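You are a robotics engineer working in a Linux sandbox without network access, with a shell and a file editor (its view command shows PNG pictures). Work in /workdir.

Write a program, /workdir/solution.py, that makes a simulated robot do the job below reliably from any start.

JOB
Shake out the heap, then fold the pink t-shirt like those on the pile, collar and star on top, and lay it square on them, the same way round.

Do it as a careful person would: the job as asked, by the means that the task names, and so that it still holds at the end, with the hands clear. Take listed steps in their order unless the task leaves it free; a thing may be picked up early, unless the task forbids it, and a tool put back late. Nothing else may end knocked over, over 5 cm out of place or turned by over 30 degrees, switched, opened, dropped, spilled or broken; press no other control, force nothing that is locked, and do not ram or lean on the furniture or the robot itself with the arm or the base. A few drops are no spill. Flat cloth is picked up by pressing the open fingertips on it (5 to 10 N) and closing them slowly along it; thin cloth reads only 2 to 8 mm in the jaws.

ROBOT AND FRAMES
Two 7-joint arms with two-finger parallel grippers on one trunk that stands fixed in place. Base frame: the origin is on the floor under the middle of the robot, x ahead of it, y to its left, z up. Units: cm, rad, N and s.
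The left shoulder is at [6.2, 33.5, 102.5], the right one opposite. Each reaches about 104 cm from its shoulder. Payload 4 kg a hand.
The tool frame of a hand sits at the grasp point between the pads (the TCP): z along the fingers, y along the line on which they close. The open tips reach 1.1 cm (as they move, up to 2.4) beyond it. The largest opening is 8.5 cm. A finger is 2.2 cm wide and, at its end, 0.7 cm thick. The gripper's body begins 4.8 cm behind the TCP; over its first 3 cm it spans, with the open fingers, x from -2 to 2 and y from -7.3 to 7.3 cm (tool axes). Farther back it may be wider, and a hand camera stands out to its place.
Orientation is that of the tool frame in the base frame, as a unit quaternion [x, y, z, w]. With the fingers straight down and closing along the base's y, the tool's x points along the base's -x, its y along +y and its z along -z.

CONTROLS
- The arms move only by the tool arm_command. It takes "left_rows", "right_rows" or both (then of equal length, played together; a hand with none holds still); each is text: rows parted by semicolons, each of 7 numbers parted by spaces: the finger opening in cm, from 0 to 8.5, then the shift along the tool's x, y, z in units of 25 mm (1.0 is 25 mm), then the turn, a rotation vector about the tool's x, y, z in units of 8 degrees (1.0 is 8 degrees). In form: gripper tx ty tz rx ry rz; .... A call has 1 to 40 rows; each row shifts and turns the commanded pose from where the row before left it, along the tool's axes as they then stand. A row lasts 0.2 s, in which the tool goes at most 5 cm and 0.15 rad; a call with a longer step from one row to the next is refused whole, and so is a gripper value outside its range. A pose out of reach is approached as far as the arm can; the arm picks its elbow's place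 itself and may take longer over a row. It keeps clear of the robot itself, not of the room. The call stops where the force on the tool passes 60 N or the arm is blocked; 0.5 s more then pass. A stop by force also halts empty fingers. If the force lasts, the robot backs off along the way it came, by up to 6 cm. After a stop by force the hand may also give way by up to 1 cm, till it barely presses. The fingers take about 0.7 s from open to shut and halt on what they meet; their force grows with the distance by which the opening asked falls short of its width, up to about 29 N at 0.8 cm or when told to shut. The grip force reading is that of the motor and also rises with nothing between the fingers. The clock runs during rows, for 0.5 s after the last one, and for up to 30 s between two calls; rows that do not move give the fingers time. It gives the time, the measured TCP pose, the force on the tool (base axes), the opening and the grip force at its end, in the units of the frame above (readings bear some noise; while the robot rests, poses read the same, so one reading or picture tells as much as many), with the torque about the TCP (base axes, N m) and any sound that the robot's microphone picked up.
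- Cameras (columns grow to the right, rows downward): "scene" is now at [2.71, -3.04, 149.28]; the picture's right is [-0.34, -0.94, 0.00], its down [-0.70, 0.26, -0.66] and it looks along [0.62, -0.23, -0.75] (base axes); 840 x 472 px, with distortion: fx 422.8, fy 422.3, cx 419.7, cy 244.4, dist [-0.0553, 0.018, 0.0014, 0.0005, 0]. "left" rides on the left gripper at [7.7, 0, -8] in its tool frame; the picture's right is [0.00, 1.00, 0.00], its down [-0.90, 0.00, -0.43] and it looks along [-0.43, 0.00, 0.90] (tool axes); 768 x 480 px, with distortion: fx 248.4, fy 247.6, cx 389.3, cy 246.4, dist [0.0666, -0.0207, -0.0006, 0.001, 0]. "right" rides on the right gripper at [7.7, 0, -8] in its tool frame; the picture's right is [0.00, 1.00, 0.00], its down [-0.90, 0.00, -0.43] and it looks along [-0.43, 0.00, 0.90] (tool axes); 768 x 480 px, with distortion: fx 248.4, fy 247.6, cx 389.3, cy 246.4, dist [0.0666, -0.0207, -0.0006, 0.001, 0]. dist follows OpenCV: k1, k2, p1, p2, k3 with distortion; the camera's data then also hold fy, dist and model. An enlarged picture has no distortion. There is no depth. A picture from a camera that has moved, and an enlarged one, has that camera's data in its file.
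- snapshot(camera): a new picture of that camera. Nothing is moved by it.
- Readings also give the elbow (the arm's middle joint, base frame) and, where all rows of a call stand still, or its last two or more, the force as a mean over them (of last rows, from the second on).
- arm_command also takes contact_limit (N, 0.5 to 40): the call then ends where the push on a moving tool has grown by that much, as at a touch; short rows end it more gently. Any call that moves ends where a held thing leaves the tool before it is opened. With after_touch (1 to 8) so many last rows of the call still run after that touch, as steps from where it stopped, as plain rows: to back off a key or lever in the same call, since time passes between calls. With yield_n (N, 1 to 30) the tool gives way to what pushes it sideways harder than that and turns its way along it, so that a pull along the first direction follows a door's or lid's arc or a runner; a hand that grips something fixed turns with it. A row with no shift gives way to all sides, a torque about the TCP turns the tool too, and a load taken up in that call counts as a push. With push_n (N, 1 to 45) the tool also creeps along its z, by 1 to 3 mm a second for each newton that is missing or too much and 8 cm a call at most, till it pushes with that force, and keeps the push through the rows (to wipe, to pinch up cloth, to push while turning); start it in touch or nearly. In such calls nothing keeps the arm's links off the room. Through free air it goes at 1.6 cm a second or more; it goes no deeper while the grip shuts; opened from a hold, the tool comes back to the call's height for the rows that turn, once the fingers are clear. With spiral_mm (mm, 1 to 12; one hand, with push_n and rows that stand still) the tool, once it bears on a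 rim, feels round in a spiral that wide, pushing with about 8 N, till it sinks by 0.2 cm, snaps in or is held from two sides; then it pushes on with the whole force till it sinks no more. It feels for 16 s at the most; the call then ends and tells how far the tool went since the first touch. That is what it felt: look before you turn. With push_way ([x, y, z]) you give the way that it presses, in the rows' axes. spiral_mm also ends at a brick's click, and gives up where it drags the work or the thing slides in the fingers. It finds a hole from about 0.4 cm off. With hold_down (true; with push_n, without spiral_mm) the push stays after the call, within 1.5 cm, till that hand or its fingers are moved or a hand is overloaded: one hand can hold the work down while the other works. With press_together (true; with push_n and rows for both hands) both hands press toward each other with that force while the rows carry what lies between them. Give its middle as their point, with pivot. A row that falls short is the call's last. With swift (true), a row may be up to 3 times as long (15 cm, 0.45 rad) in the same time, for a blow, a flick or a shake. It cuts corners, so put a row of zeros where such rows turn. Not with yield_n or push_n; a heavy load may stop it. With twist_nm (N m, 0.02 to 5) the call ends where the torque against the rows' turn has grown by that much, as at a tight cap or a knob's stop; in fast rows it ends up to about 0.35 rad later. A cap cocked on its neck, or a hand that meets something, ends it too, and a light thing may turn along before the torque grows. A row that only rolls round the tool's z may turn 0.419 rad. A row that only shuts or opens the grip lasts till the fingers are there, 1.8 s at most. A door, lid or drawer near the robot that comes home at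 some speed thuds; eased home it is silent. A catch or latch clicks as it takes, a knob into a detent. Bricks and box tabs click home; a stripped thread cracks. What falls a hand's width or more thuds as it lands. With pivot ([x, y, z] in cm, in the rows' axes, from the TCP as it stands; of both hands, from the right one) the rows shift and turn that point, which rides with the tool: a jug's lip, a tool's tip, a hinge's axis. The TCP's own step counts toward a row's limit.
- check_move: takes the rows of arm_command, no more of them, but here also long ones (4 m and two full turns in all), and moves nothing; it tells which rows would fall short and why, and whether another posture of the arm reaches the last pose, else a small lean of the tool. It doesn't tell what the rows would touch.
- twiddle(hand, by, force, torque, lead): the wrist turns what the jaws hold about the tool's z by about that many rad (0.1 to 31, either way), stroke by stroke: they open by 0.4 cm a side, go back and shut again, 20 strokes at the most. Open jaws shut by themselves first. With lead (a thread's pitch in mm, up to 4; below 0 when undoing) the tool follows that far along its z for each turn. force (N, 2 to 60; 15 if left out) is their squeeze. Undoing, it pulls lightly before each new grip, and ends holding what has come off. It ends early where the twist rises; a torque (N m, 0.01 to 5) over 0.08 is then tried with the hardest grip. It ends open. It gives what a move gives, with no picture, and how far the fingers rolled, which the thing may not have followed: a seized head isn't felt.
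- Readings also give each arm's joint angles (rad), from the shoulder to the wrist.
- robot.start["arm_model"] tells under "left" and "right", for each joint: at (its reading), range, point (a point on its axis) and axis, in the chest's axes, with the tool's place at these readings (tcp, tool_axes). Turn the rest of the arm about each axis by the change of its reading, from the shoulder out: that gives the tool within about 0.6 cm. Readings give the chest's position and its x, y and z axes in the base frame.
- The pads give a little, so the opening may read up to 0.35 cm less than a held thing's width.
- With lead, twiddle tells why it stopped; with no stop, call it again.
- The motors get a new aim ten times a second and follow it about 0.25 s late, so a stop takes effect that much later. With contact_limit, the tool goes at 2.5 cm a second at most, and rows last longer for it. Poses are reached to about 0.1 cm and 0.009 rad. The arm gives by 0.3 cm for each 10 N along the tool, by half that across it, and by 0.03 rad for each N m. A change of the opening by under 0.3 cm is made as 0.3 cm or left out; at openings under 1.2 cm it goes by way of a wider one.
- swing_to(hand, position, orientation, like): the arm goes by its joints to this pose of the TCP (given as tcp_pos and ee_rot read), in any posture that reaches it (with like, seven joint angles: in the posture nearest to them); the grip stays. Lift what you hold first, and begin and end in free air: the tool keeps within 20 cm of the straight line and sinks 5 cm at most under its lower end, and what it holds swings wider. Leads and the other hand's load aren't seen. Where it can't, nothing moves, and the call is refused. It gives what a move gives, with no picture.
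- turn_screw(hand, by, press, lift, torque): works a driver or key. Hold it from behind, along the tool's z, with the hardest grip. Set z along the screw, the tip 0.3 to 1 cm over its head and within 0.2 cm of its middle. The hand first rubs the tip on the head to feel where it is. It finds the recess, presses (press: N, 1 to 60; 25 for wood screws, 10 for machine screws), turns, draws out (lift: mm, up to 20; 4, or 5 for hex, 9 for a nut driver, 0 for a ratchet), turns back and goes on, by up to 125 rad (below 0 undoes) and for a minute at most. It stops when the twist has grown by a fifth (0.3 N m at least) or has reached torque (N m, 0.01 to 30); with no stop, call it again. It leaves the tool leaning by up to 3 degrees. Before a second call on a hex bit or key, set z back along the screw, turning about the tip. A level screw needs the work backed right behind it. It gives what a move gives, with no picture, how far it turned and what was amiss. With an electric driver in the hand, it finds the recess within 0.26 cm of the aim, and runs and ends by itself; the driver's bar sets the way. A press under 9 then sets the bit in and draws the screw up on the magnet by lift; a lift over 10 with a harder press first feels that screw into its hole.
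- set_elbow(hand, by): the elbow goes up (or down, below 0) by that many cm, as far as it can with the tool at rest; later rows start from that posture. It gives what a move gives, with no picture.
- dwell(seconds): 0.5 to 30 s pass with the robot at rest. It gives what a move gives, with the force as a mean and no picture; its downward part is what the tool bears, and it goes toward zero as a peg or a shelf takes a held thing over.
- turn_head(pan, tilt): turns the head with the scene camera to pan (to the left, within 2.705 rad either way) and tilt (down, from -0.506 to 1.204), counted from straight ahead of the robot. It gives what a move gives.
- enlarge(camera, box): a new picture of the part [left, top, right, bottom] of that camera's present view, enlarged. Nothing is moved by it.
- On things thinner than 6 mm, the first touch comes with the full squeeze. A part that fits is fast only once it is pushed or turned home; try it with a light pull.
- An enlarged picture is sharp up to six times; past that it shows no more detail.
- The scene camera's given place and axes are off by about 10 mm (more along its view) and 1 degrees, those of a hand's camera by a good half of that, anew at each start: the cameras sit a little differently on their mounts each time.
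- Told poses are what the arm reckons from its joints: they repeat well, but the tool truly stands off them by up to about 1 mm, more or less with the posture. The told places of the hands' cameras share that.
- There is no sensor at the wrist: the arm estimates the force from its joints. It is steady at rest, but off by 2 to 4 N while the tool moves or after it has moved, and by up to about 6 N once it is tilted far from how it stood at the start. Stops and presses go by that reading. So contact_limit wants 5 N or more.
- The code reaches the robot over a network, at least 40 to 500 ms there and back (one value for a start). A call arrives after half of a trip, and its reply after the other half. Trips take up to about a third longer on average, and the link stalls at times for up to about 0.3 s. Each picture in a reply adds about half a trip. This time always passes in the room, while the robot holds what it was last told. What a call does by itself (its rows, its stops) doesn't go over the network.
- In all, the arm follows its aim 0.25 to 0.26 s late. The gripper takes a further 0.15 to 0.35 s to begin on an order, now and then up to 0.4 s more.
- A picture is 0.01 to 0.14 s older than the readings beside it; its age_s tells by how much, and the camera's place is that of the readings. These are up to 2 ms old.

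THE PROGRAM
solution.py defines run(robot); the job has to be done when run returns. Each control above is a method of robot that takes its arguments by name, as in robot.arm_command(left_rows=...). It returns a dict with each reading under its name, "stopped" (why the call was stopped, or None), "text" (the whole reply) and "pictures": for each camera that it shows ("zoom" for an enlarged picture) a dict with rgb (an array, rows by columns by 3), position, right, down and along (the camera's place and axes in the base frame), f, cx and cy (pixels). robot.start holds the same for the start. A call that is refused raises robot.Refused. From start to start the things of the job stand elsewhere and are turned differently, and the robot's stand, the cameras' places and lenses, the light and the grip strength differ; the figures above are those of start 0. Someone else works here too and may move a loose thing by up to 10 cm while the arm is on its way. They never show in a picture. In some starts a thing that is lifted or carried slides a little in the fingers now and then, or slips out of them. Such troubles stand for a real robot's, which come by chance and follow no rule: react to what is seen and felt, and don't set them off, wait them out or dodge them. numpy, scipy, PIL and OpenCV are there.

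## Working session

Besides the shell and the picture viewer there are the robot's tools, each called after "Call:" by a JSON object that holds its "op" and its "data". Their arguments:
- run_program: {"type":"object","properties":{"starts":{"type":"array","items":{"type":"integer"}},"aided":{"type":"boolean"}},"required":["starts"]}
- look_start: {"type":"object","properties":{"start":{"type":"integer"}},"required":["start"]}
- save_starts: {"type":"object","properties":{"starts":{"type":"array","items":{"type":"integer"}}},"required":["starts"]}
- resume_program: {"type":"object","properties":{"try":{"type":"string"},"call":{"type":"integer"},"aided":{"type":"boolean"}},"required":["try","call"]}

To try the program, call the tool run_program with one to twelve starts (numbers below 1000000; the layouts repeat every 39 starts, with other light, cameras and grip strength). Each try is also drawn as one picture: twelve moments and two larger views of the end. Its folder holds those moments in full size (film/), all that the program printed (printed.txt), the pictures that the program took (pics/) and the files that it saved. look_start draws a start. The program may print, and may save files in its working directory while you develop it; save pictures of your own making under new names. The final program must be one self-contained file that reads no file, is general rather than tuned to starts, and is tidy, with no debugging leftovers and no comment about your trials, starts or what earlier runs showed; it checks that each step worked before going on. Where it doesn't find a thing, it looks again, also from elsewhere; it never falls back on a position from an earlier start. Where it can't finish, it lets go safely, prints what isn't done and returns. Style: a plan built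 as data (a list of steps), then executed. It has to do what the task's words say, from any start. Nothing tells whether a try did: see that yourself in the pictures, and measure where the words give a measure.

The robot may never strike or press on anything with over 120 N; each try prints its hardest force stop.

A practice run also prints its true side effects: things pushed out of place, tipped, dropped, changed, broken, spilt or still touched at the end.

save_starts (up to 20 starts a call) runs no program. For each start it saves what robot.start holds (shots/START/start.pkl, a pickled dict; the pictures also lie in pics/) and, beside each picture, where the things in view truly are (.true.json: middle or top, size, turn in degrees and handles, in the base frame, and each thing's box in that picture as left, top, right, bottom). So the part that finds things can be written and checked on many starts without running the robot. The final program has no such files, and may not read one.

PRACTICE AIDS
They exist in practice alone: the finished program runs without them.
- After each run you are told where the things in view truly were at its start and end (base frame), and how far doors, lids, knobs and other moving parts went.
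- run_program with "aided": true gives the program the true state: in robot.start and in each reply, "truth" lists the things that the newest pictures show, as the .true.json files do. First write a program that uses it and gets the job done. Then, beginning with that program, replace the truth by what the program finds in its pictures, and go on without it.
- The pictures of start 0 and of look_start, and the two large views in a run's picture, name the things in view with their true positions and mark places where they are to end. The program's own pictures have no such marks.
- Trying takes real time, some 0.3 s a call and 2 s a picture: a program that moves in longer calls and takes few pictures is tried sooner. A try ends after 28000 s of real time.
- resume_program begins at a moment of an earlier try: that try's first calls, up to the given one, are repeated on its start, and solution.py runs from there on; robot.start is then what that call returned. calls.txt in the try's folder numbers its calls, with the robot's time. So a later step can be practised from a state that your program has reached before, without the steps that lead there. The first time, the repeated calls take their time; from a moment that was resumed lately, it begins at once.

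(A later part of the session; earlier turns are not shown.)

```bash
cd /workdir; sed -n 420,860p solution.py
```

```text
        return sorted((self.fit(pattern, Frame(start[:2], 3 * start[2])) for start in starts[:3]), key=lambda fit: fit[0])

    def box(self):
        """The rectangle that its sides follow: a frame in the middle that runs away from the robot, length and width."""
        slope_x, slope_y = np.gradient(ndimage.gaussian_filter(self.mask.astype(float), 1 / CELL))
        slopes = slope_x + 1j * slope_y
        frame = Frame(self.points.mean(0), np.degrees(np.angle((slopes ** 4).sum())) / 4)
        half = np.percentile(abs(frame.measure(self.points)), 95, axis=0)
        shares = np.linspace(-0.7, 0.7, 9)
        far, near = (np.median([self.edge(frame.place((0, share * half[1])), sign * frame.along) for share in shares]) for sign in (1, -1))
        left, right = (np.median([self.edge(frame.place((share * half[0], 0)), sign * frame.across) for share in shares]) for sign in (1, -1))
        return Frame(frame.place(((far - near) / 2, (left - right) / 2)), frame.angle), far + near, left + right

    def near(self, point, depth=1.3):
        """The place nearest to the point where the fingers can press the cloth on the table."""
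        places = self.points[(self.depths[self.mask] >= depth) & (self.points[:, 0] > FRONT + 2)]
        if not len(places):
            raise Trouble("no part of the shirt lies on the table")
        return places[np.argmin(distance(places, point))]

    def corner(self, point, inward):
        """The place to pinch the corner that lies about at the point."""
        close = distance(self.rim, point) < distance(self.rim, point).min() + 4
        return self.near(self.rim[close][np.argmin(self.rim[close] @ inward)] + 2.0 * inward, 1.0)

    def straight(self, first, second):
        """Whether an edge of the cloth runs along the line between two pinching places."""
        return abs(self.depth(np.linspace(first, second, 15)) - 1.2).max() < 1.5

    def tips(self):
        """The outline's corners, the sharpest first, each as a place to pinch it and the way into the cloth."""
        cover = np.array([(distance(self.points, point) < 4.5).sum() for point in self.rim[::2]]) * CELL ** 2 / (np.pi * 4.5 ** 2)
        corners = []
        for index in np.argsort(cover):
            point = self.rim[::2][index]
            if (cover[index] < 0.38 or len(corners) < 2) and all(distance(point, other) > 6 for other in corners):
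                corners.append(point)
        inwards = [unit(self.points[distance(self.points, point) < 5].mean(0) - point) for point in corners]
        return [(self.near(point + 2.2 * inward, 0.8), inward) for point, inward in zip(corners, inwards)]


# The frame has its origin in the middle of the top shirt and runs towards the collar.
Pile = namedtuple("Pile", "frame length width top star rim")


def starred_blob(picture, z):
    """The squarest pink thing on the table with a star on it, and that star, as masks; or None."""
    pink, _ = colours(from_above(picture, z))
    found = []
    for blob in blobs(pink & (GRID[..., 0] < MIRROR[0][0] + 2), 250):
        whole = ndimage.binary_fill_holes(blob)
        squareness = area(whole) / np.prod(cv2.minAreaRect(np.float32(GRID[whole]))[1])
        stars = blobs(whole & ~blob, 20)
        if stars and squareness > 0.76:
            found.append((squareness, whole, stars[0]))
    return max(found, key=lambda thing: thing[0])[1:] if found else None


def find_pile(beside, above):
    """The pile in two pictures, or None. Its top is at the height where they agree on the place of its star."""
    heights = TABLE + 2, TABLE + 6
    views = [starred_blob(picture, z) for z in heights for picture in (beside, above)]
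    if not all(views):
        return None
    stars = [GRID[star].mean(0) for _, star in views]
    low, high = stars[0] - stars[1], stars[2] - stars[3]
    top = heights[0] + (heights[1] - heights[0]) * (low @ (low - high)) / ((low - high) @ (low - high))
    found = starred_blob(above, top - 1)
    if not found:
        return None
    outline, star = Outline(found[0]), GRID[found[1]].mean(0)
    frame, length, width = outline.box()
    return Pile(frame, length, width, top, star, outline.rim)


def pile_corners(pile, margin=0.0):
    return pile.frame.place(patch((-1, 1), (-1, 1)) * (pile.length / 2 + margin, pile.width / 2 + margin))


def stacked_neatly(before, after, margin):
    """Whether the pile has grown by a shirt that lies like the one below it, with nothing sticking out."""
    edges = abs(before.frame.measure(pile_corners(after)) - before.frame.measure(pile_corners(before))).max()
    size = max(abs(after.length - before.length), abs(after.width - before.width))
    along, across = after.frame.measure(after.rim).T
    sticks_out = max(abs(across).max() - after.width / 2, -along.min() - after.length / 2, along.max() - after.length / 2 - COLLAR_TIPS)
    star = abs(before.frame.measure(after.star) - before.frame.measure(before.star))
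    rise = after.top - before.top
    return rise > 1.0 and max(rise - 4.7, edges - 2.3, size - 2.3, sticks_out - 1.4, star[0] - 5.5, star[1] - 2.2) < -margin


def pile_shadow(pile, picture):
    """What the pile covers of the table in a picture, as a mask."""
    corners = pile_corners(pile, 1.0)
    eye = np.asarray(picture["position"])
    cast = eye[:2] + (corners - eye[:2]) * (eye[2] - TABLE) / (eye[2] - pile.top)
    cells = np.int32(np.rint((np.vstack([corners, cast]) - GRID[0, 0]) / CELL))[:, ::-1]
    return cv2.fillConvexPoly(np.zeros(GRID.shape[:2], np.uint8), cv2.convexHull(np.ascontiguousarray(cells)), 1) > 0


def find_shirt(picture, pile, height=0.5):
    """The outline of the loose shirt, or None."""
    pink, cream = colours(from_above(picture, TABLE + height))
    x, y = GRID[..., 0], GRID[..., 1]
    pink &= ~pile_shadow(pile, picture) & (x < BACK + 2)
    pink &= ~((x > EXTRACTOR[0][0]) & (y < EXTRACTOR[1][1])) & ~((x > MIRROR[0][0]) & (y > MIRROR[0][1]))
    found = blobs(morphed(pink, cv2.MORPH_OPEN, 0.3), 100)
    return Outline(found[0], cream) if found else None


def hanging(picture, tips):
    """How far the cloth hangs below the finger tips (a list of points), and whether its star shows."""
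    x, y, z = np.mean(tips, axis=0)
    half = np.ptp(np.array(tips)[:, 1]) / 2 + (3 if len(tips) == 2 else 12)
    ys, zs = np.meshgrid(np.arange(y - half, y + half, CELL), np.arange(z + 3, TABLE - 5, -CELL))
    pink, cream = colours(sample(picture, np.dstack([np.full_like(ys, x), ys, zs])))
    found = blobs(morphed(pink, cv2.MORPH_OPEN, 0.75), 60)
    if not found:
        return 0.0, False
    flanked = np.maximum.accumulate(found[0], axis=1) & np.maximum.accumulate(found[0][:, ::-1], axis=1)[:, ::-1]
    top = np.argmax(found[0][:, abs(ys[0] - y) < 8].mean(axis=1) > 0.5)
    star = flanked & cream & (abs(ys - y) < 8) & (zs < zs[top, 0]) & (zs > zs[found[0]].min() + 4)
    return z - zs[found[0]].min(), bool(blobs(morphed(star, cv2.MORPH_OPEN, 0.75), 8))


# ---------------------------------------------------------------- the job

# The jaws start round xy + slide with that gap and meet at xy, with their lowest corner at z.
Pinch = namedtuple("Pinch", "xy rot gap slide z")
HOVER = TABLE + 10
HANG_X, HEM_X = 64.0, BACK - 1.3  # where the shirt is held up, and where its hem is to lie
# How far within an edge the outer and the inner finger start and where they meet, and the hand's tilt.
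Bite = namedtuple("Bite", "outer inner meet tilt")
SIDE_BITES = (Bite(-1.4, 2.3, 2.3, 2), Bite(0.8, 4.5, 4.5, 0))
HEM_BITES = {"left": (Bite(-0.6, 3.4, 3.1, 1), Bite(0.4, 4.2, 3.1, 0)), "right": (Bite(0.4, 4.2, 2.3, 0), Bite(1.1, 4.9, 3.0, 0))}
CORNER_FOLD = 6.0  # how far from the middle line the hem's corners are turned in
FOLD_GRIP, FOLD_BITE = 6.0, 3.8  # how far from the middle line and from the fold the folded shirt is held
FOLD_ROUND = 2.8  # the length of cloth that the fold takes up
# The way of the hem over the fold: share of the way, height, pitch and tilt of the hands, and how far they spread.
# They come together as the hem swings over and part as it lands, which keeps its corners tucked in.
HEM_PATH = ((0, 1.8, 5, 50, 0.4), (0.03, 3.8, 20, 50, 0.4), (0.12, 7, 50, 50, 0.3), (0.3, 12.5, 80, 52, 0.3), (0.5, 15.5, 100, 55, -0.5),
            (0.7, 13.5, 125, 60, -2), (0.85, 8.5, 138, 60, -2.4), (0.92, 6.2, 141, 58, -0.4), (0.98, 4, 143, 55, 1.3), (1, 2.6, 143, 50, 2.2))
# The fingers smooth the shirt that high over the pile. Each stroke gives the far finger's distance from the fold and from
# the middle line, and the gaps: as they widen, the near finger draws the cloth out; a single one is a pat.
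PRESSED = 1.7
STROKES = [*((8.5, across, (5, 5.6, 6.2, 6.8, 7.2)) for across in (4.5, -4.5)), *((15.3, across, (3,)) for across in (0, 4.5, -4.5))]
EASY_POSTURE = {"left": [0.3, 0.45, 0.0, 1.2, 0.0, 1.5, 0.5], "right": [0.0, 0.4, 0.0, 1.25, 0.0, 1.5, 0.7]}
HIGHEST_COST = 9.0  # of a pair of pinches that is still tried
TIME_ALLOWED = 1000.0  # seconds after which the shirt is not spread anew


def centred_pinch(xy, heading, lean, z=TABLE):
    """Both fingers press on the cloth and gather it."""
    lowest_edge = 1.1 * np.cos(np.radians(lean)) * np.clip(lean / 10, -1, 1)
    return Pinch(xy + lowest_edge * way(heading), facing(heading, lean), 4.0, np.zeros(2), z)


def edge_pinch(edge, outward, rot, bite, z):
    """The inner finger holds the cloth down while the outer one brings the edge in."""
    return Pinch(edge - bite.meet * outward, rot, bite.inner - bite.outer, (bite.meet - (bite.inner + bite.outer) / 2) * outward, z)


def opened(pinch, height=0.0):
    return tips_at(pinch.xy + pinch.slide, pinch.z + height, pinch.rot, pinch.gap)


def arc(count):
    """For a turn of half a circle: the share of the way gone, and the share of the height."""
    return [((1 - np.cos(angle)) / 2, np.sin(angle)) for angle in np.linspace(0, np.pi, count + 1)[1:]]


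class Job:
    def __init__(self, robot):
        self.arms = Arms(robot)
        self.errors = {}  # hand -> how its camera sits off its told place
        self.pile = None
        self.folded_length = self.folded_width = None  # of the shirts on the pile
        self.seen = None  # the newest picture of the table from above
        self.shirt = None  # the shirt's outline in it
        self.frame = None  # from the collar to the hem of the spread shirt
        self.laid = None  # the angle from collar to hem at which it was last laid down, if known
        self.let_go_at = []
        self.misses = 0  # pinches in a row that caught nothing
        self.holds = []  # how the shirt was held up so far
        self.topped = None  # the pile with the shirt on it
        self.neat = False
        self.margin = 0.25  # by how much the first fold has to be neater than needed, as it can still be done again
        self.chance = np.random.default_rng(0)

    def attempt(self, action):
        """Carries the action out; after a mishap, lets go of the shirt and looks at it anew."""
        for _ in range(4):
            try:
                return action(self)
            except (Trouble, self.arms.robot.Refused) as trouble:
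                print("Setback:", trouble)
                action = Job.let_go

    # ------------------------------------------------------------ places

    @property
    def pile_edge(self):
        return pile_corners(self.pile)[:, 1].min() - 0.5

    @property
    def middle(self):
        """The y at which the spread shirt has room on both sides."""
        return np.clip((EXTRACTOR[1][1] + self.pile_edge) / 2, EXTRACTOR[1][1] + 24, EXTRACTOR[1][1] + 26.5)

    @property
    def lane(self):
        """The line on which the shirt is spread; it slants where a sleeve would come too close to the pile."""
        angle = np.clip(1.5 * (self.middle + 23.5 - self.pile_edge), 0, 8)
        return Frame(np.array([HEM_X - angle / 4, self.middle]) - HEM_X * way(angle), angle)

    @property
    def fold(self):
        """How far from the middle line the sides are folded."""
        return self.folded_width / 2 - 0.7

    def parked(self, hand):
        return tips_at((50, -5 + 40 * SIDE[hand]), TABLE + 33, facing(-20 * SIDE[hand], 20), 8.5)

    def rising(self):
        """Legs that take low hands straight up."""
        low = {hand: pose for hand, pose in self.arms.told.items() if pose.pos[2] < HOVER + 1}
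        return [Leg({hand: raised(pose, HOVER + 6 - pose.pos[2]) for hand, pose in low.items()}, FAST)] if low else []

    def going(self, goals, first=()):
        """The first legs, then legs that take the hands to the goals."""
        start = dict(self.arms.told)
        for leg in first:
            start.update(leg.poses)
        return [*first, *self.arms.route(start, goals)]

    # ------------------------------------------------------------ looking

    def picture(self, hand="left"):
        return remounted(self.arms.look(hand), self.errors[hand])

    def view(self, pose, first=()):
        self.arms.move(self.going({"left": pose, "right": self.parked("right")}, first) + [Leg({}, FAST)])
        return self.picture()

    def survey(self, first=()):
        """Plays the first legs, then looks for the shirt from above; if need be, from other places."""
        self.shirt = None
        for spot, heading in (((58, -4), -15), ((56, -12), -40), ((54, 22), 0)):
            self.seen = self.view(tips_at(spot, TABLE + 38, facing(heading, 25), 8.5), first)
            self.follow_pile()
            if self.outline(0.5):
                return
            first = ()

    def follow_pile(self):
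        """Measures the pile anew if the survey shows that it has been moved."""
        found = starred_blob(self.seen, self.pile.top)
        if found and 2 < distance(GRID[found[1]].mean(0), self.pile.star) < 14:
            pile = self.measure_pile()
            if pile and abs(pile.top - self.pile.top) < 1:
                self.pile = pile

    def outline(self, height):
        """Takes the shirt's outline from the newest survey, with its edges that high over the table."""
        self.shirt = find_shirt(self.seen, self.pile, height)
        return self.shirt

    def look_round(self):
        """Sets the hands' cameras right, and finds the pile and the heap."""
        self.arms.call("turn_head", pan=-0.1, tilt=0.72)
        pictures = {hand: [self.arms.look(hand)] for hand in HANDS}
        for hand in HANDS[::-1]:
            self.arms.swing(hand, tips_at((52, -9 + 29 * SIDE[hand]), TABLE + 31, facing(-45 * SIDE[hand], 0), 8.5), EASY_POSTURE[hand])
        tour = (((56, 18, 0, 15), (56, -14, 0, 15)), ((56, 34, 15, 15), (58, 2, 40, 25)), ((58, -2, -15, 25), (52, -36, 20, 20)))
        for stops in (None, *tour):
            if stops:
                self.arms.move([Leg({hand: tips_at((x, y), TABLE + 31, facing(heading, lean), 8.5)
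                                     for hand, (x, y, heading, lean) in zip(HANDS, stops)}, FAST), Leg({}, FAST)])
            for hand in HANDS:
                pictures[hand].append(self.arms.look(hand))
        self.errors = {hand: mount_error(pictures[hand]) for hand in HANDS}
        views = [remounted(picture, self.errors["left"]) for picture in pictures["left"]]
        self.pile = find_pile(views[2], views[3]) or find_pile(views[4], views[2])
        if not self.pile:
            raise Trouble("the pile is not in view")
        self.folded_length, self.folded_width = self.pile.length, self.pile.width
        self.survey()

    def measure_pile(self, first=()):
        """Plays the first legs, then measures the pile as it now is, if need be from its other side; None if no star shows on it."""
        def view_from(aside, legs=()):
            return self.view(tips_at(self.pile.frame.origin + (-3, aside), self.pile.top + 27, facing(0, 15), 8.5), legs)

        beside, above = view_from(-14, first), view_from(0)
        return find_pile(beside, above) or find_pile(view_from(14), above)

    def tips(self, hand):
        pose = self.arms.told[hand]
        return pose.pos + pose.rot.apply([0, 0, 2.4])

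    def hang(self):
        length, star = hanging(self.arms.look("scene"), [self.tips(hand) for hand in self.arms.holding()])
        return length, star

    # ------------------------------------------------------------ pinching and letting go

    def pinch_choices(self, hand, xy, heading):
        """Pinches at xy that the arm can make, each with its cost; the best face along the heading."""
        outward, corners = bearing(xy - shoulder(hand)[:2]), pile_corners(self.pile)
        boxes = (EXTRACTOR, MIRROR, SUNDRIES, (np.r_[corners.min(0), TABLE], np.r_[corners.max(0), self.pile.top]))
        choices = []
        for turn in range(-135, 136, 15):
            for lean in (10, 0, -10, -20, -30, 20, 30, 35, 40, 45, 50, 55, 60):
                pinch = centred_pinch(xy, outward + turn, lean)
                pose = opened(pinch)
                if in_reach(hand, pose) and in_reach(hand, opened(pinch, HOVER - TABLE)) and not across_chest(hand, pose):
                    body = balls(hand, pose)
                    room = gap_to_boxes(body, boxes)
                    if room > 0.4 and abs(outward + turn) < 115:
                        awkward = ((outward + turn - heading) / 55) ** 2 + (max(abs(lean) - 15, 0) / 25) ** 2 + abs(turn) / 200
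                        choices.append((awkward + 2 * max(1.5 - room, 0), pinch, body))
                    if lean >= 20:
                        break
        return choices

    def pair_pinches(self, points):
        """Shares two places out between the hands, with the arms clear of each other and the cloth not to be twisted."""
        near, far = sorted(points, key=lambda point: point[0])
        crosswise = abs(far[1] - near[1]) > 0.5 * (far[0] - near[0])
        left_is_far = far[1] > near[1] if crosswise else far[1] + near[1] > -16
        left, right = (far, near) if left_is_far else (near, far)
        heading = wrap(bearing(left - right) - 90)
        lefts, rights = (sorted(self.pinch_choices(hand, xy, heading - 5 * SIDE[hand]), key=lambda choice: choice[0])[:30]
                         for hand, xy in zip(HANDS, (left, right)))
        pairs = [(a[0] + b[0] + max(8 - gap_between(a[2], b[2]), 0) ** 2 / 3, a[1], b[1]) for a in lefts for b in rights]
        cost, *pinches = min(pairs, key=lambda pair: pair[0], default=(np.inf, None, None))
        return cost, dict(zip(HANDS, pinches))

    def pinch(self, pinches, waiting=None):
        """Presses the open fingers on the cloth and closes them; a hand that is not needed waits in the given pose, or aside."""
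        legs = self.going({hand: opened(pinches[hand], HOVER - TABLE) if hand in pinches else waiting or self.parked(hand) for hand in HANDS})
        legs += [Leg({hand: opened(pinch, height) for hand, pinch in pinches.items()}, FAST) for height in (3.5, 1.3, 0.4, -0.05)]
        widest = max(pinch.gap for pinch in pinches.values())
        gaps = np.r_[np.linspace(widest, 1.3, round(widest / 0.9)), 0, 0, 0]
        for index, (before, gap) in enumerate(zip(gaps, gaps[1:])):
            slid, rub = max(1 - before / widest, 0.05), 0.12 * (index in (0, 2))
            legs.append(Leg({hand: tips_at(pinch.xy + (1 - slid) * pinch.slide + rub * pinch.rot.apply([1, 0, 0])[:2], pinch.z - 0.05, pinch.rot, gap)
                             for hand, pinch in pinches.items()}, FAST))
        self.arms.move(legs)
        if max(self.arms.reading[hand + "_finger_gap"] for hand in pinches) > 1.0:
            self.arms.call("dwell", seconds=0.5)
        self.misses += 1
        self.check_hold(pinches)
        self.misses = 0

    def check_hold(self, hands):
        if set(hands) - set(self.arms.holding()):
            raise Trouble("a hand has no cloth in it")

    def releasing(self, poses, sweeps=None, gap=3.5):
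        """Legs that open the hands where they are, stroke the cloth by the sweeps, and rise."""
        self.let_go_at = [(pose.pos + pose.rot.apply([0, 0, 2.4]))[:2] for pose in poses.values()]
        spread = {hand: raised(pose, gap / 2 * abs(pose.rot.apply([0, 1, 0])[2]) + 0.15)._replace(gap=gap) for hand, pose in poses.items()}
        legs = [Leg({}, FAST), Leg(spread, FAST), Leg({}, FAST), Leg({}, FAST), Leg({}, FAST)]
        if sweeps:
            spread = {hand: pose._replace(pos=pose.pos + np.r_[sweeps[hand], 0.3]) for hand, pose in spread.items()}
            legs.append(Leg(spread, 1.5))
        low = {hand: pose for hand, pose in spread.items() if pose.pos[2] < HOVER + 15}
        return legs + [Leg({hand: raised(pose, height) for hand, pose in low.items()}, FAST) for height in (2.5, 11)]

    def lay(self, legs, sweeps=None):
        """Plays the legs, lets go at their end and looks at the shirt."""
        ends = {}
        for leg in legs:
            ends.update(leg.poses)
        self.survey(legs + self.releasing(ends, sweeps))

    def let_go(self):
        """Lays down whatever the hands hold, opens them and looks at the shirt."""
        if not self.pile:
            return
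        holding = self.arms.holding()
        low = all(self.tips(hand)[2] < TABLE + 8 and self.tips(hand)[0] > FRONT for hand in holding)
        if len(holding) == 1 and not low:
            return self.shake_and_trail(holding[0])
        if holding and not low:
            return self.lay_backwards(max(distance(*(self.tips(hand) for hand in HANDS)), 14), 30)
        shut = {hand: pose for hand, pose in self.arms.told.items() if pose.gap < 2}
        self.survey(self.releasing(shut) if shut else self.rising())

    # ------------------------------------------------------------ shaking out and spreading

    def shake_and_trail(self, hand):
        """Shakes the shirt from one hand, and trails it out along the table."""
        other, start = OTHER[hand], self.pile_edge - 9

        def at(y, height, lean=35):
            return Leg({hand: carrying(hand, (62, y), TABLE + height, -25 * SIDE[hand], lean)}, FAST)

        aside = tips_at((46, -5 + 46 * SIDE[other]), TABLE + 33, facing(-20 * SIDE[other], 20), 8.5)
        free = {other: raised(self.arms.told[other], max(HOVER + 2 - self.arms.told[other].pos[2], 0))._replace(gap=4.0)}
        lift = max(TABLE + 14 - self.tips(hand)[2], 0)
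        legs = [Leg({hand: raised(self.arms.told[hand], lift / 4)}, FAST), Leg({hand: raised(self.arms.told[hand], lift), **free}, FAST)]
        legs.append(Leg({**at(-8, 50).poses, other: aside}, FAST))
        self.arms.move(legs + [at(-8, height) for height in (38, 50, 38, 50)] + [Leg({}, FAST)] * 2)
        self.check_hold([hand])
        self.holds.append("one hand")
        self.laid = None
        length = np.clip(self.hang()[0], 24, 48)
        end = max(start - length, -40 if hand == "right" else -28)
        stops = ((start, length + 1, 35), (start - 1, length - 3, 35), ((start + end) / 2, length / 2 - 3, 15), (end + 3, 3, 5), (end, 0.6, 5))
        self.lay([at(*stop)._replace(pace=8.0) for stop in stops])

    def shake_out(self):
        """Lifts the heap by its top and shakes it; then again by the corner that hung lowest."""
        if not self.on_table():
            return self.fetch()
        if self.holds:
            return self.shake_by_corner()
        heap = self.outline(4.0)
        self.pinch({"right": centred_pinch(heap.near(heap.points.mean(0) + self.chance.uniform(-1, 1, 2)), 20, 0, TABLE + 2.8)})
        self.shake_and_trail("right")

    def shaken_out(self):
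        return len(self.holds) >= 2

    def on_table(self):
        """Whether the shirt was seen, and not in the air in front of the table."""
        return self.outline(0.5) and self.shirt.points[:, 0].min() > FRONT - 8

    def fetch(self):
        """Looks again for a shirt that was not seen on the table, and takes it off the pile if it lies there."""
        self.survey()
        if self.shirt and not self.on_table():
            raise Trouble("the shirt has caught on a hand, or is off the table")
        if not self.shirt:
            pile = self.measure_pile()
            if pile and pile.top < self.pile.top + 1:
                raise Trouble("the shirt is not in view")
            self.pinch({"left": centred_pinch(self.pile.frame.origin - (3, 0), 0, 0, self.pile.top + 0.8)})
            self.shake_and_trail("left")
```

```bash
cd /workdir; sed -n 860,1274p solution.py
```

```text
    def shake_by_corner(self):
        """Lifts the shirt by the corner farthest from where it was held, and shakes it."""
        held = self.let_go_at or [self.shirt.points.mean(0)]
        places = [*self.shirt.tips(), (self.shirt.near(self.shirt.points.mean(0)), way(0))]
        choices = [(cost - distance(xy, held).min() / 5 + 2 * (hand == "left") + self.chance.uniform(0, 0.5), hand, pinch) for xy, inward in places
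                   for hand in HANDS for cost, pinch, _ in self.pinch_choices(hand, xy, wrap(2 * bearing(inward)) / 2)]
        if not choices:
            raise Trouble("the shirt is out of reach")
        _, hand, pinch = min(choices, key=lambda choice: choice[0])
        self.pinch({hand: pinch})
        self.shake_and_trail(hand)

    def abreast(self, span, x, height, lean, pace=FAST, lane=None):
        """A leg to where the hands hold the shirt side by side."""
        leftmost = MIRROR[0][1] - 8.5 if lane else min(MIRROR[0][1] - 9.5, self.pile_edge - 5)
        lane = lane or Frame(np.array([0, self.middle]), 0)
        aside = max(lane.place((x, span / 2))[1] - leftmost, 0)
        for lean in range(lean, 80, 2):
            poses = {hand: tips_at(lane.place((x, SIDE[hand] * span / 2 - aside)), TABLE + height, facing(lane.angle - 15 * SIDE[hand], lean))
                     for hand in HANDS}
            if all(in_reach(hand, pose) for hand, pose in poses.items()):
                break
        return Leg(poses, pace)

    def hold_up(self, pinches, slack, widest, height):
        """Lifts the shirt with both hands, draws it taut and shakes it. Gives its span, its length and whether the star shows."""
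        self.pinch(pinches)
        self.laid = None
        lifts = [Leg({hand: raised(self.arms.told[hand], lift) for hand in HANDS}, FAST) for lift in (3, 12)]
        self.arms.move(lifts + [self.abreast(slack, HANG_X, height, 25, 10.0)] + [Leg({}, FAST)])
        self.check_hold(HANDS)
        self.arms.play([self.abreast(widest, HANG_X, height, 25, 1.0)], contact_limit=5)
        span = self.tips("left")[1] - self.tips("right")[1] - 1.0
        shake = [self.abreast(span - 1, HANG_X, height + step, 25) for step in (-8, 3, -8)]
        self.arms.move(shake + [self.abreast(span, HANG_X, height, 25)] + [Leg({}, FAST)] * 2)
        self.check_hold(HANDS)
        return span, *self.hang()

    def lay_backwards(self, span, length, lane=None):
        """Lays the hanging shirt down towards the robot."""
        near = FRONT + (4.5 if length > 33 else 8)
        far = min(BACK - 3, near + length + 7)
        stops = ((far, length + 2, 25), (far, length, 25), (far - 3, length - 3.5, 25),
                 ((far + near) / 2, length / 2 - 2, 25), (near + 1.5, 2, 5), (near, 0.4, 5))
        self.lay([self.abreast(span, *stop, BRISK, lane) for stop in stops])

    def lay_forwards(self, span):
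        """Lowers the shirt in front of the table and draws it over the edge, so that it comes to lie smooth."""
        stops = ((FRONT - 7, 45, 10), (FRONT - 7, 16, 0), (FRONT + 5, 9, 0), (HEM_X - 10, 3, 10), (HEM_X - 2.5, 1, 20), (HEM_X - 2, 0.3, 20))
        self.lay([self.abreast(span, *stop, BRISK + 1, self.lane) for stop in stops])

    def lay_sideways(self, span, length, by_hem):
        """Lays the shirt down a quarter turned, with the hem to the left, so that the hands can change sides."""
        left_end = min(self.pile_edge - 7, 8.0)
        start, end = (-20.0, left_end) if by_hem else (left_end, -20.0)

        def at(y, height, turned=1.0):
            line = way(90 + 90 * turned) * span / 2
            centre = np.array([HANG_X + turned * (FRONT + 5 + span / 2 - HANG_X), y])
            lean = np.interp(height, (10, 40), (0, 25))
            return Leg({"left": carrying("left", centre + line, TABLE + height, -15 + 45 * turned, lean, np.interp(y, (-26, 8), (-35, -15)) * turned),
                        "right": carrying("right", centre - line, TABLE + height, 15 + 25 * turned, 25, 0.8 * lean * turned)}, 8.0)

        way_on = np.sign(end - start)
        legs = [at((self.middle + start) / 2, length + 4, 0.5), at(start, length + 2)]
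        if by_hem:
            legs += [at(start - 6, length - 6), at(start - 6, 22), at((start + end) / 2, 9)]
        else:
            legs += [at(start, length), at(start + 3 * way_on, length - 3.5), at(end, length - abs(end - start) - 2)]
        self.lay(legs + [at(end, 2.5), at(end, 0.5)])

    def shows(self, patterns):
        """The frames in which the outline shows one of the patterns, the likeliest first; mostly it lies the way it was laid."""
        weights = {None: 1.0} if self.laid is None else {None: 1.3, self.laid: 0.62}
        matches = sorted(((weights[about] * misfit, frame) for about in weights for pattern in patterns
                          for misfit, frame in self.shirt.matches(pattern, about)), key=lambda match: match[0])
        return [frame for misfit, frame in matches[:3] if misfit < 1.1]

    def hem_pinches(self):
        """Pinches of the hem's corners, if the hem shows; one that is hard to get at is taken farther along the hem."""
        for frame in self.shows([HEM]):
            corners = [self.shirt.corner(frame.place((LENGTH, side * HALF_WIDTH)), unit(-1.2 * frame.along - side * frame.across))
                       for side in (1, -1)]
            corners.sort(key=lambda corner: corner[1])
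            for inset in (0, 2.5, 5):
                cost, pinches = self.pair_pinches([corners[0] + inset * unit(corners[1] - corners[0]), corners[1]])
                if cost < HIGHEST_COST:
                    return pinches

    def shoulder_pinches(self):
        """Pinches of the shoulders, if the top edge shows."""
        for frame in self.shows(TOPS):
            for down, across in ((6.9, 15.0), (6.2, 12.5)):
                cost, pinches = self.pair_pinches([self.shirt.near(frame.place((down, side * across))) for side in (1, -1)])
                if cost < HIGHEST_COST:
                    return pinches

    def corner_pinches(self):
        """Pinches of the two ends of a trailed shirt, or of two neighbouring corners of a half open one."""
        wanted = 60 if self.holds[-1] == "one hand" else 2 * HALF_WIDTH
        choices = []
        for points in itertools.combinations([xy for xy, _ in self.shirt.tips()], 2):
            apart = distance(*points)
            repeated = len(self.let_go_at) == 2 and all(distance(self.let_go_at, point).min() < 6 for point in points)
            if apart > 24 and not repeated:
                like_hem = wanted < 60 and apart < 31 and self.shirt.straight(*points)
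                choices.append((abs(apart - wanted) - 4 * like_hem + self.chance.uniform(0, 2 + len(self.holds) / 2), points))
        best = (np.inf, None)
        for misfit, points in sorted(choices, key=lambda choice: choice[0]):
            if misfit < best[0]:
                cost, pinches = self.pair_pinches(points)
                if cost < HIGHEST_COST and misfit + cost / 2 < best[0]:
                    best = (misfit + cost / 2, pinches)
        return best[1]

    def repeats(self, hold):
        return len(list(itertools.takewhile(hold.__eq__, reversed(self.holds))))

    def face_down(self):
        return not self.shirt.star and (self.laid == 0 or area(self.shirt.mask) > 1000)

    def star_ahead(self, pinches):
        """Whether the star is to be expected on the robot's side when the shirt is lifted by these pinches."""
        left, right = (pinches[hand].xy for hand in HANDS)
        body_beyond = (self.shirt.points.mean(0) - left) @ way(bearing(left - right) - 90) > 0
        return body_beyond == self.face_down()

    def spread_by_hem(self, pinches):
        self.holds.append("hem")
        span, _, star = self.hold_up(pinches, 21, 30, 46)
        if star:
            self.lay_sideways(span, LENGTH - 2, True)
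        else:
            self.lay_forwards(span)
        self.laid = 90 if star else 0

    def spread_by_shoulders(self, pinches):
        self.holds.append("shoulders")
        under_collar = self.face_down() and self.star_ahead(pinches)
        span, _, star = self.hold_up(pinches, 23, 34, 43)
        if star or under_collar:
            self.lay_backwards(span, LENGTH - 6.5, self.lane)
        else:
            self.lay_sideways(span, LENGTH - 6.5, False)
        self.laid = 0 if star or under_collar else 90

    def spread_by_corners(self, pinches):
        self.holds.append("corners")
        apart = distance(pinches["left"].xy, pinches["right"].xy)
        span, length, _ = self.hold_up(pinches, apart - 4, min(apart + 12, 54), 38 if apart > 33 else 46)
        self.lay_backwards(min(span, self.pile_edge + 31), np.clip(length, 18, 38))

    def spread(self):
        """Takes the shirt by the best two places that show, and lays it down more open than it was.

        Hem and shoulders take turns, as each hold smooths the other end. The shirt comes to lie face down
        with the hem at the back if it hangs by the hem with the star away, or by the shoulders with the star ahead.
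        """
        self.topped = None
        if not self.on_table():
            return self.fetch()
        choices = [(-2.9, self.shake_by_corner, ())]
        if "one hand" in self.holds[-10:]:
            if pinches := self.hem_pinches():
                choices.append((2 * (not self.star_ahead(pinches)) - 1.5 * self.repeats("hem"), self.spread_by_hem, [pinches]))
            if pinches := self.shoulder_pinches():
                choices.append((2 * self.star_ahead(pinches) - 1.5 * self.repeats("shoulders") - 0.1, self.spread_by_shoulders, [pinches]))
            if max(choice[0] for choice in choices) < -1.2 and self.repeats("corners") < 4 and (pinches := self.corner_pinches()):
                choices.append((-1.2, self.spread_by_corners, [pinches]))
        _, action, arguments = max(choices, key=lambda choice: choice[0])
        action(*arguments)

    def lies_flat(self):
        """Whether the shirt lies open, smooth and face down, with the hem at the back; notes its frame.

        A tucked collar tip or a small wrinkle passes only when several tries have not got rid of it.
        """
        if not self.outline(0.5) or self.shirt.star or area(self.shirt.mask) < 900:
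            return False
        misfit, frame = self.shirt.matches(HEM)[0]
        neck_misfit, neck = self.shirt.fit(NECK, frame)
        hem = frame.place((LENGTH, 0))
        self.frame = Frame(neck.origin, bearing(hem - neck.origin))
        off = self.lane.measure(hem) - (HEM_X, 0)
        downs, acrosses = self.frame.measure(self.shirt.points).T
        narrowest = min(sum(self.half_widths((22, 30, 37, 41), side) for side in (1, -1)))
        lenience = np.clip((self.holds.count("hem") - 2) / 3, 0, 1)
        return (misfit < 1.1 and neck_misfit < 0.95 + 0.5 * lenience and distance(hem, neck.origin) > LENGTH - 2.6 and downs.min() > -2
                and narrowest > 2 * HALF_WIDTH - 0.3 - 1.5 * lenience and min(acrosses.max(), -acrosses.min()) > HALF_WIDTH + 2.2
                and abs(off[0]) < 3 and -1.8 < off[1] < 3.5 and abs(self.frame.angle - self.lane.angle) < 8)

    # ------------------------------------------------------------ folding

    def side_edge(self, down, side):
        """The place on the shirt's left (1) or right (-1) edge at that distance from the collar."""
        inner, outward = self.frame.place((down, 0)), side * self.frame.across
        return inner + self.shirt.edge(inner, outward) * outward

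    def half_widths(self, downs, side):
        return np.array([side * self.frame.measure(self.side_edge(down, side))[1] for down in downs])

    def far_end(self, across=0.0):
        """How far from the collar the cloth ends."""
        return np.median([15 + self.shirt.edge(self.frame.place((15, across + step)), self.frame.along) for step in (-2, 0, 2)])

    def turned_in(self, corners, sides):
        """Whether the shirt is in its place, with the hem's corners and the sides of just these hands turned in."""
        if not self.outline(1.0) or self.shirt.star:
            return False
        end = self.far_end()
        collar = [10 - self.shirt.edge(self.frame.place((10, across)), -self.frame.along) for across in (-4, 4)]
        right = end > LENGTH - 4 and max(np.abs(collar)) < 3.2
        for hand in HANDS:
            downs = np.linspace(6, end - 3, 12)
            excess = self.half_widths(downs, SIDE[hand]) - self.fold
            right &= -5 < excess[-1] < 1.0 if hand in corners else excess[-1] > 3.5
            if hand in sides:
                right &= excess.max() < 2.0 and excess[downs < 23].min() > -2.2
            else:
                right &= excess[downs < 20].max() > 6
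        return right

    def side_pinch(self, hand, edge, heading, bites):
        """A pinch of the edge on the hand's own side, leaning no more than reach demands; after a miss, with the second bite."""
        bite = bites[self.misses > 0]
        for lean in range(0, 65, 2):
            pinch = edge_pinch(edge, SIDE[hand] * way(heading + 90), facing(heading, lean, -SIDE[hand] * bite.tilt), bite, TABLE - 0.15)
            if in_reach(hand, opened(pinch)):
                break
        return pinch

    def held_at(self, hand, pinch, across, height, tilt, short):
        """The pose that holds the pinched cloth at that distance from the middle line and so much nearer to the collar."""
        place = self.frame.place((self.frame.measure(pinch.xy)[0] - short, SIDE[hand] * across))
        fingers = pinch.rot.apply([0, 0, 1]) - SIDE[hand] * np.tan(np.radians(tilt)) * np.r_[self.frame.across, 0]
        return reaching(hand, place, TABLE + height, fingers, pinch.rot.apply([1, 0, 0]))

    def turning_in(self, hand, pinch, fold, height, tilt, short):
        """Legs that carry a pinched edge over the fold line, and how far from the middle line they end."""
        radius = SIDE[hand] * self.frame.measure(pinch.xy)[1] - fold
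        return [Leg({hand: self.held_at(hand, pinch, fold + radius * (1 - 2 * share), height * share + (0.55 * radius + 0.5) * rise,
                                        tilt * share, short * share)}, 4.5) for share, rise in arc(6)], fold - radius

    def fold_corner(self, hand, heading, height):
        """Turns a corner of the hem in."""
        self.outline(0.5)
        self.laid = None
        pinch = self.side_pinch(hand, self.side_edge(self.far_end(12 * SIDE[hand]) - 2.0, SIDE[hand]), heading, SIDE_BITES)
        self.pinch({hand: pinch})
        self.lay(self.turning_in(hand, pinch, CORNER_FOLD, height, 14, 1.5)[0], {hand: -1.5 * SIDE[hand] * self.frame.across})

    def flap_edge(self, hand):
        """How far from the middle line the side that the hand is turning in is folded."""
        pink, _ = colours(from_above(self.picture(hand), TABLE + 1.1))
        flaps = blobs(pink, 20)
        if not flaps:
            raise Trouble("the fold is not in view")
        flap, starts = Outline(flaps[0]), self.frame.place(patch((11, 13, 15, 17), (3 * SIDE[hand],)))
        return 3 + np.median([flap.edge(start, SIDE[hand] * self.frame.across) for start in starts])

    def fold_side(self, hand, height):
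        """Folds a side of the shirt over its back by the sleeve, till the fold is seen to lie right."""
        downs, acrosses = self.frame.measure(self.outline(0.5).points).T
        out = np.where(downs < 24, SIDE[hand] * acrosses, 0)
        edge = self.side_edge(downs[out > out.max() - 3].mean(), SIDE[hand])
        edge[1] = min(edge[1], self.pile_edge - 4)
        pinch = self.side_pinch(hand, edge, self.frame.angle, SIDE_BITES)
        self.pinch({hand: pinch})
        legs, across = self.turning_in(hand, pinch, self.fold - 0.3, height + 1.8, 0, 1.0)
        self.arms.move(legs)
        for _ in range(3):
            self.check_hold([hand])
            excess = self.flap_edge(hand) - self.fold
            if excess < 0.4:
                break
            across -= 1.7 * min(excess, 2.5)
            self.arms.move([Leg({hand: self.held_at(hand, pinch, across, height + 1.8, 0, 1.0)}, GENTLE)])
        self.lay([Leg({hand: self.held_at(hand, pinch, across, height, 0, 1.0)}, GENTLE)])

    def fold_hem(self):
        """Lays the hem half of the strip on the collar half."""
        self.outline(1.0)
        frame, grip = self.frame, min(self.far_end(2 * side) for side in (1, -1)) - 2.9
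        pinches = {hand: self.side_pinch(hand, self.side_edge(grip, SIDE[hand]), frame.angle - 20 * SIDE[hand], HEM_BITES[hand]) for hand in HANDS}
        short = np.clip(2 * self.folded_length + FOLD_ROUND - self.far_end(), 0.5, 5)
        run = grip - short - 2.9
        left, right = (frame.measure(pinches[hand].xy)[1] for hand in HANDS)

        def at(share, height, pitch, tilt, spread):
            ahead = np.r_[np.cos(np.radians(pitch)) * frame.along, np.sin(np.radians(pitch))]
            middle, half = (left + right) / 2 * (1 - share), max((left - right) / 2 + spread, 1.3)
            fingers = {"left": slanted(frame.angle, 28 - 46 * share, -min(tilt, 25 + 120 * share)),
                       "right": slanted(frame.angle, 28 - 28 * share, tilt)}
            return Leg({hand: reaching(hand, frame.place((grip - share * run, middle + SIDE[hand] * half)), TABLE + height,
                                       fingers[hand], ahead) for hand in HANDS}, 4.5)

        legs = [at(*stop) for stop in HEM_PATH]
        self.pinch({"right": pinches["right"]}, at(0.1, 12, 10, 15, 7).poses["left"]._replace(gap=4.0))
        self.arms.move([Leg({"right": raised(self.arms.told["right"], 0.8)}, FAST), Leg({"right": legs[0].poses["right"]}, BRISK)])
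        self.pinch({"left": pinches["left"]}, legs[0].poses["right"])
        self.check_hold(HANDS)
        legs.insert(0, Leg({"left": raised(self.arms.told["left"], 0.8)}, FAST))
        self.lay(legs, {hand: 1.0 * SIDE[hand] * frame.across for hand in HANDS})

    def bundled(self):
        """Whether the shirt is folded to about the size of those on the pile."""
        if not self.outline(2.5) or self.shirt.star:
            return False
        frame, length, width = self.shirt.box()
        return (-3.6 < length - self.folded_length < 0.8 and abs(width - self.folded_width) < 2.2 and abs(frame.angle - self.frame.angle) < 8
                and 0.91 < area(self.shirt.mask) / (length * width) < 1.04)

    def stack(self):
        """Lifts the shirt by its fold and lays it on the pile collar first, which turns the star up."""
        self.outline(2.5)
        frame = self.frame
        middle = frame.measure(self.shirt.box()[0].origin)[1]
        ends = [self.far_end(middle + side * FOLD_GRIP) for side in (1, -1)]
        drop = np.mean(ends) - FOLD_BITE
        self.pile = pile = self.measure_pile() or self.pile
        by_extractor = frame.place((drop, middle))[1] < EXTRACTOR[1][1] + 21.5
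        splay = dict(zip(HANDS, (32, 12) if by_extractor else (22, 33)))

        def grip(hand, axes, pitch):
            inward = np.r_[-SIDE[hand] * axes.across, 0]
            down = np.r_[np.sin(np.radians(pitch)) * axes.along, -np.cos(np.radians(pitch))]
            return aimed(down + np.tan(np.radians(splay[hand])) * inward, -inward)

        def at(axes, along, across, height, pace=4.5, gap=0.0):
            """Fingers that pitch forward for reach throw the hanging cloth ahead, so they stay back by as much."""
            throw = np.interp(height - pile.top, (2, 10), (0, 2.5))
            for pitch in range(0, 86, 2):
                poses = {hand: tips_at(axes.place((along - throw * np.sin(np.radians(share * pitch)), across + SIDE[hand] * FOLD_GRIP)),
                                       height, grip(hand, axes, share * pitch), gap) for hand, share in zip(HANDS, (0.6, 1))}
                if all(in_reach(hand, pose) for hand, pose in poses.items()):
                    break
            return Leg(poses, pace)

        self.pinch({hand: edge_pinch(frame.place((end, middle + SIDE[hand] * FOLD_GRIP)), frame.along, grip(hand, frame, 0),
                                     Bite(-1.4, end - drop, end - drop, 0), TABLE + 0.2) for hand, end in zip(HANDS, ends)})
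        last = (FOLD_BITE - drop) / 2 + 0.8
        first = min(last + drop - 0.1, MIRROR[0][0] - 5 - pile.frame.origin[0])
        high = pile.top + drop + 3
        self.arms.move([at(frame, drop, middle, TABLE + 3), at(frame, drop - 3, middle, TABLE + 12), at(frame, drop - 7, middle, high),
                        at(pile.frame, first - 3, 0, high, BRISK), at(pile.frame, first + 0.5, 0, high - 1)] + [Leg({}, FAST)] * 7)
        self.check_hold(HANDS)
        legs = [at(pile.frame, first + (last - first) * share, 0, pile.top + 2.4 + (drop - 2.9) * height, GENTLE)
                for share, height in ((0, 1), (0.2, 0.82), (0.4, 0.63), (0.6, 0.45), (0.8, 0.27), (0.94, 0.12), (1, 0))]
        # The hands draw back as they open, so that the far fingers don't push a pleat into the top layer.
        legs += [at(pile.frame, last - (gap - 0.7) / 2, 0, pile.top + 2.4 - 0.15 * gap, gap=gap) for gap in (1.6, 2.4, 3.2, 4.0)]
        after = self.measure_pile(legs + self.releasing(legs[-1].poses, {hand: -2.0 * pile.frame.along for hand in HANDS}, 4.0))
        if not (after and stacked_neatly(pile, after, -0.5)):
            raise Trouble("the shirt has not landed square on the pile")
        self.topped = after

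    def smooth(self):
        """Strokes the top layer out towards the fold, pats the shirt down and sees how it lies."""
        frame, legs = self.topped.frame, []
        for far, across, gaps in STROKES:
            stops = [*((height, gaps[0]) for height in (7, 7, 7, 7, 4, PRESSED, PRESSED, PRESSED)), *((PRESSED, gap) for gap in gaps),
                     *((height, gaps[-1]) for height in (PRESSED, PRESSED, 3.5, 7))]
            legs += [Leg({"left": tips_at(frame.place((far - gap / 2 - self.topped.length / 2, across)), self.pile.top + height,
                                          facing(frame.angle + 90, 0), gap)}, FAST) for height, gap in stops]
        after = self.measure_pile(legs + [Leg({"left": raised(legs[-1].poses["left"], 7)}, FAST)])
        self.neat = after is not None and stacked_neatly(self.pile, after, self.margin)
        self.margin = 0.0
        if not self.neat:
            self.topped = None
            raise Trouble("the shirt does not lie neatly on the pile")

    def clear_hands(self):
        self.arms.move(self.going({hand: self.parked(hand) for hand in HANDS}, self.rising()))

    def hands_clear(self):
        return all(distance(self.arms.measured(hand, 0).pos, self.parked(hand).pos) < 3 for hand in HANDS)


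# What a step is called, what it does, and the test that shows it done. A step is repeated till its test is passed.
Step = namedtuple("Step", "name action done")
SPREADING = Step("spread it face down", Job.spread, Job.lies_flat)
FOLDING = [
    Step("turn the right corner in", lambda job: job.fold_corner("right", 1, 0.9), lambda job: job.turned_in(["right"], [])),
    Step("turn the left corner in", lambda job: job.fold_corner("left", -9, 1.5), lambda job: job.turned_in(HANDS, [])),
    Step("fold the right side in", lambda job: job.fold_side("right", 1.4), lambda job: job.turned_in(HANDS, ["right"])),
    Step("fold the left side in", lambda job: job.fold_side("left", 2.2), lambda job: job.turned_in(HANDS, HANDS)),
    Step("fold the hem to the collar", Job.fold_hem, Job.bundled),
    Step("lay it on the pile", Job.stack, lambda job: job.topped is not None),
    Step("smooth it down", Job.smooth, lambda job: job.neat),
]
PLAN = [
    Step("find the pile and the heap", Job.look_round, lambda job: job.seen is not None),
    Step("shake out the heap", Job.shake_out, Job.shaken_out),
    SPREADING,
    *FOLDING,
    Step("take the hands away", Job.clear_hands, Job.hands_clear),
]


def run(robot):
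    job = Job(robot)
    index, tries = 0, 0
    while index < len(PLAN):
        step = PLAN[index]
        if step.done(job):
            index, tries = index + 1, 0
        elif step in FOLDING and tries and (tries >= 3 or not PLAN[index - 1].done(job)):
            index, tries = PLAN.index(SPREADING), 0
        elif tries >= (25 if step is SPREADING else 6) or step is SPREADING and job.arms.reading["time_s"] > TIME_ALLOWED:
            job.attempt(Job.clear_hands)
            print("Not done:", "; ".join(step.name for step in PLAN[index:]))
            return
        else:
            job.attempt(step.action)
            tries += 1
```

```bash
cd /workdir; ls -t dev | head -30; ls runs | tail -30; cat dev/extr.py; ls -t /tmp/*.py | head
```

```text
rep2.py
rep.py
st3.py
extr.py
story2.py
truthp.py
offl.py
t4.py
c_turn.py
hmap3.py
fake2.py
post.py
v_flat.py
v_miss.py
hmap.py
v_neck.py
v_sb.py
v_fin.py
skew.py
resume.json
v_l2.py
exp3.py
exp2.py
exp1.py
v_lay.py
exp0.py
resume.py
tops.py
lay.py
v_st.py
024_start89
024_start90
024_start91
024_start92
024_start93
024_start94
025_start100
025_start101
025_start102
025_start103
025_start104
025_start105
025_start106
025_start95
025_start96
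025_start97
025_start98
025_start99
026_start107
026_start108
026_start109
026_start110
026_start111
026_start112
026_start113
026_start114
026_start115
026_start116
026_start117
026_start118
import sys,cv2,numpy as np,offl,solution as S
for run in sys.argv[1:]:
    F,P=offl.left('/workdir/runs/'+run); ref=None; out=[]
    a,b=np.meshgrid(np.arange(78,90,.05),np.arange(-44,-31,.05),indexing='ij')
    for f,p in list(zip(F,P))[6:]:
        if p['position'][2]>124 and abs(p['position'][1]+5)<1.5:
            g=cv2.cvtColor(S.sample(p,np.dstack([a,b,np.full(a.shape,84.)])),cv2.COLOR_RGB2GRAY).astype(np.float32); g=(g-g.mean())/g.std()
            if ref is None: ref=g
            r=cv2.matchTemplate(g,ref[25:-25,25:-25],cv2.TM_CCOEFF_NORMED); i,j=np.unravel_index(r.argmax(),r.shape)
            out.append(f"{f[-12:-9]}:{(j-25)*.05:+.2f}")
    print(run,*out)
/tmp/e13.py
/tmp/e12.py
/tmp/e11.py
/tmp/e10.py
/tmp/e9.py
/tmp/c1.py
/tmp/e7.py
/tmp/e6.py
/tmp/e5.py
/tmp/e4.py
```

```bash
cd /workdir; cat dev/offl.py; cat dev/t7.py; cat src/build.py; cat /tmp/ed1.py
```

```text
"""Measures of a final-build run from its saved pictures, against the true pile."""
import sys,glob,re,json,cv2,numpy as np
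sys.path[:0]=['/workdir/dev','/workdir']
import solution as S, data2
from scipy import ndimage
from truthp import T
def left(run):
    F=sorted(glob.glob(f'{run}/pics/*_left.png')); P=[data2.load(f) for f in F]
    err=S.mount_error(P[1:6]); return F,[S.remounted(p,err) for p in P]
def hmap(P,F):
    c=0.125; a,b=np.meshgrid(np.arange(15,-15,-c),np.arange(13,-13,-c),indexing='ij'); xy=F.place(np.dstack([a,b]))
    zs=np.arange(80,88,0.1); cost=[]
    for z in zs:
        ims=[S.sample(q,np.dstack([xy,np.full(a.shape,z)])).astype(np.float32) for q in P]
        g=[np.log(im.mean(2)+5) for im in ims]; g=[cv2.GaussianBlur(x,(0,0),1)-cv2.GaussianBlur(x,(0,0),5) for x in g]
        B=lambda x: cv2.GaussianBlur(x,(0,0),5)
        cost.append(B(g[0]*g[1])/np.sqrt(B(g[0]**2)*B(g[1]**2)+1e-12))
    cost=ndimage.gaussian_filter(np.array(cost),(1,2,2)); inner=(abs(a)<9)&(abs(b)<7.5)&(cost.max(0)>0.4)
    return np.percentile(zs[cost.argmax(0)][inner]-81.2,[5,50,99])
if __name__=='__main__':
    ims=[]
    for run in sorted(glob.glob('/workdir/runs/'+sys.argv[1]+'*'),key=lambda r:int(r.split('start')[-1])):
        n=int(run.split('start')[-1]); F,P=left(run); x,y,yaw,nx,ny=T[n]; TF=S.Frame(np.array([x,y]),yaw+90)
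        first=S.find_pile(P[3],P[4]); after=S.find_pile(P[-2],P[-1])
        o=S.Outline(S.starred_blob(P[-1],82.4)[0]); al,ac=TF.measure(o.rim).T
        edges=abs(first.frame.measure(S.pile_corners(after))-first.frame.measure(S.pile_corners(first))).max()
        a2,c2=after.frame.measure(after.rim).T; st=max(abs(c2).max()-after.width/2,-a2.min()-after.length/2,a2.max()-after.length/2-1)
        print(n,f'own: edges {edges:.1f} size {after.length-first.length:+.1f} {after.width-first.width:+.1f} sticks {st:.1f} turn {after.frame.angle-first.frame.angle:+.1f} | beyond true pile: near {-al.min()-11.45:+.1f} far {al.max()-11.45:+.1f} left {ac.max()-9.45:+.1f} right {-ac.min()-9.45:+.1f} | neck',TF.measure((nx,ny)).round(1),'own across',after.frame.measure((nx,ny))[1].round(1),'h',hmap(P[-2:],TF).round(1))
        c=1/14; a,b=np.meshgrid(np.arange(15,-15,-c),np.arange(13.5,-13.5,-c),indexing='ij')
        im=S.sample(P[-1],np.dstack([TF.place(np.dstack([a,b])),np.full(a.shape,82.4)]))[...,::-1].copy()
        for m,col in ((0,(0,255,0)),(2.5,(255,255,255))): cv2.rectangle(im,(int((13.5-9.45-m)/c),int((15-11.45-m)/c)),(int((13.5+9.45+m)/c),int((15+11.45+m)/c)),col,1)
        cv2.putText(im,str(n),(4,22),0,.8,(255,255,255),2); ims.append(im)
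    while len(ims)%4: ims.append(np.zeros_like(ims[0]))
    cv2.imwrite('/workdir/view/true.png',np.vstack([np.hstack(ims[i:i+4]) for i in range(0,len(ims),4)]))
from fake2 import *
import data2, random
E=data2.surveys('/workdir/runs/006_start14')+data2.surveys('/workdir/runs/006_start18'); Sv=[data2.pic(e) for e in E]
er=np.array([-0.4,0.2,0.05,0.1,0.04,-1.35]); ld=lambda n:S.remounted(data2.load(f'/workdir/runs/008_start14/pics/{n}_left.png'),er)
good=[ld(n) for n in ('094','102','122','139')]
class F(Fake):
    def snapshot(s,camera):
        r=s.out()
        if camera=='left': r['pictures']['left']=s.pics.pop(0) if s.pics else random.choice(Sv+good*3)
        return r
    def arm_command(s,**k):
        held=[h for h in S.HANDS if s.r[h+'_finger_gap']==.3]
        if held and random.random()<.1:
            for a in list(k):
                if 'rows' in a: n=k[a].count(';')+1
            n=random.randint(1,n); k={a:(';'.join(v.split(';')[:n]) if 'rows' in a else v) for a,v in k.items()}
            r=Fake.arm_command(s,**k); h=random.choice(held)
            if s.r[h+'_finger_gap']==.3: s.r[h+'_finger_gap']=0.
            return dict(s.out(),stopped='slip')
        return Fake.arm_command(s,**k)
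S.mount_error=lambda p:np.zeros(6); S.TIME_ALLOWED=500
S.log=lambda *a: print(*a) if a[0] in('TROUBLE','STEP','TROUBLE back to spreading from') else None
for i in range(int(sys.argv[1]),int(sys.argv[2])):
    random.seed(i); R=F(14); R.pics=[ld(n) for n in ('076','081','084','087','091')]+Sv[:1]; S.run(R); print('end',R.t)
import sys,re
s=''.join(open(f'/workdir/src/{n}.py').read() for n in ('a_base','b_see','c_job'))
if 'final' in sys.argv:
    s=''.join(l for l in s.splitlines(True) if not l.rstrip().endswith('#D'))
    s=re.sub(r'\n{4,}','\n\n\n',s); s=re.sub(r'\n\n\n(    def |    # -|    @)',r'\n\n\1',s)
open('/workdir/solution.py','w').write(s)
import re
def sub(f,a,b,n=1):
    s=open(f).read(); assert s.count(a)>=1,(f,a); assert n==0 or s.count(a)==n,(f,a,s.count(a)); open(f,'w').write(s.replace(a,b))
A,B,C=('/workdir/src/'+n+'.py' for n in('a_base','b_see','c_job'))
```

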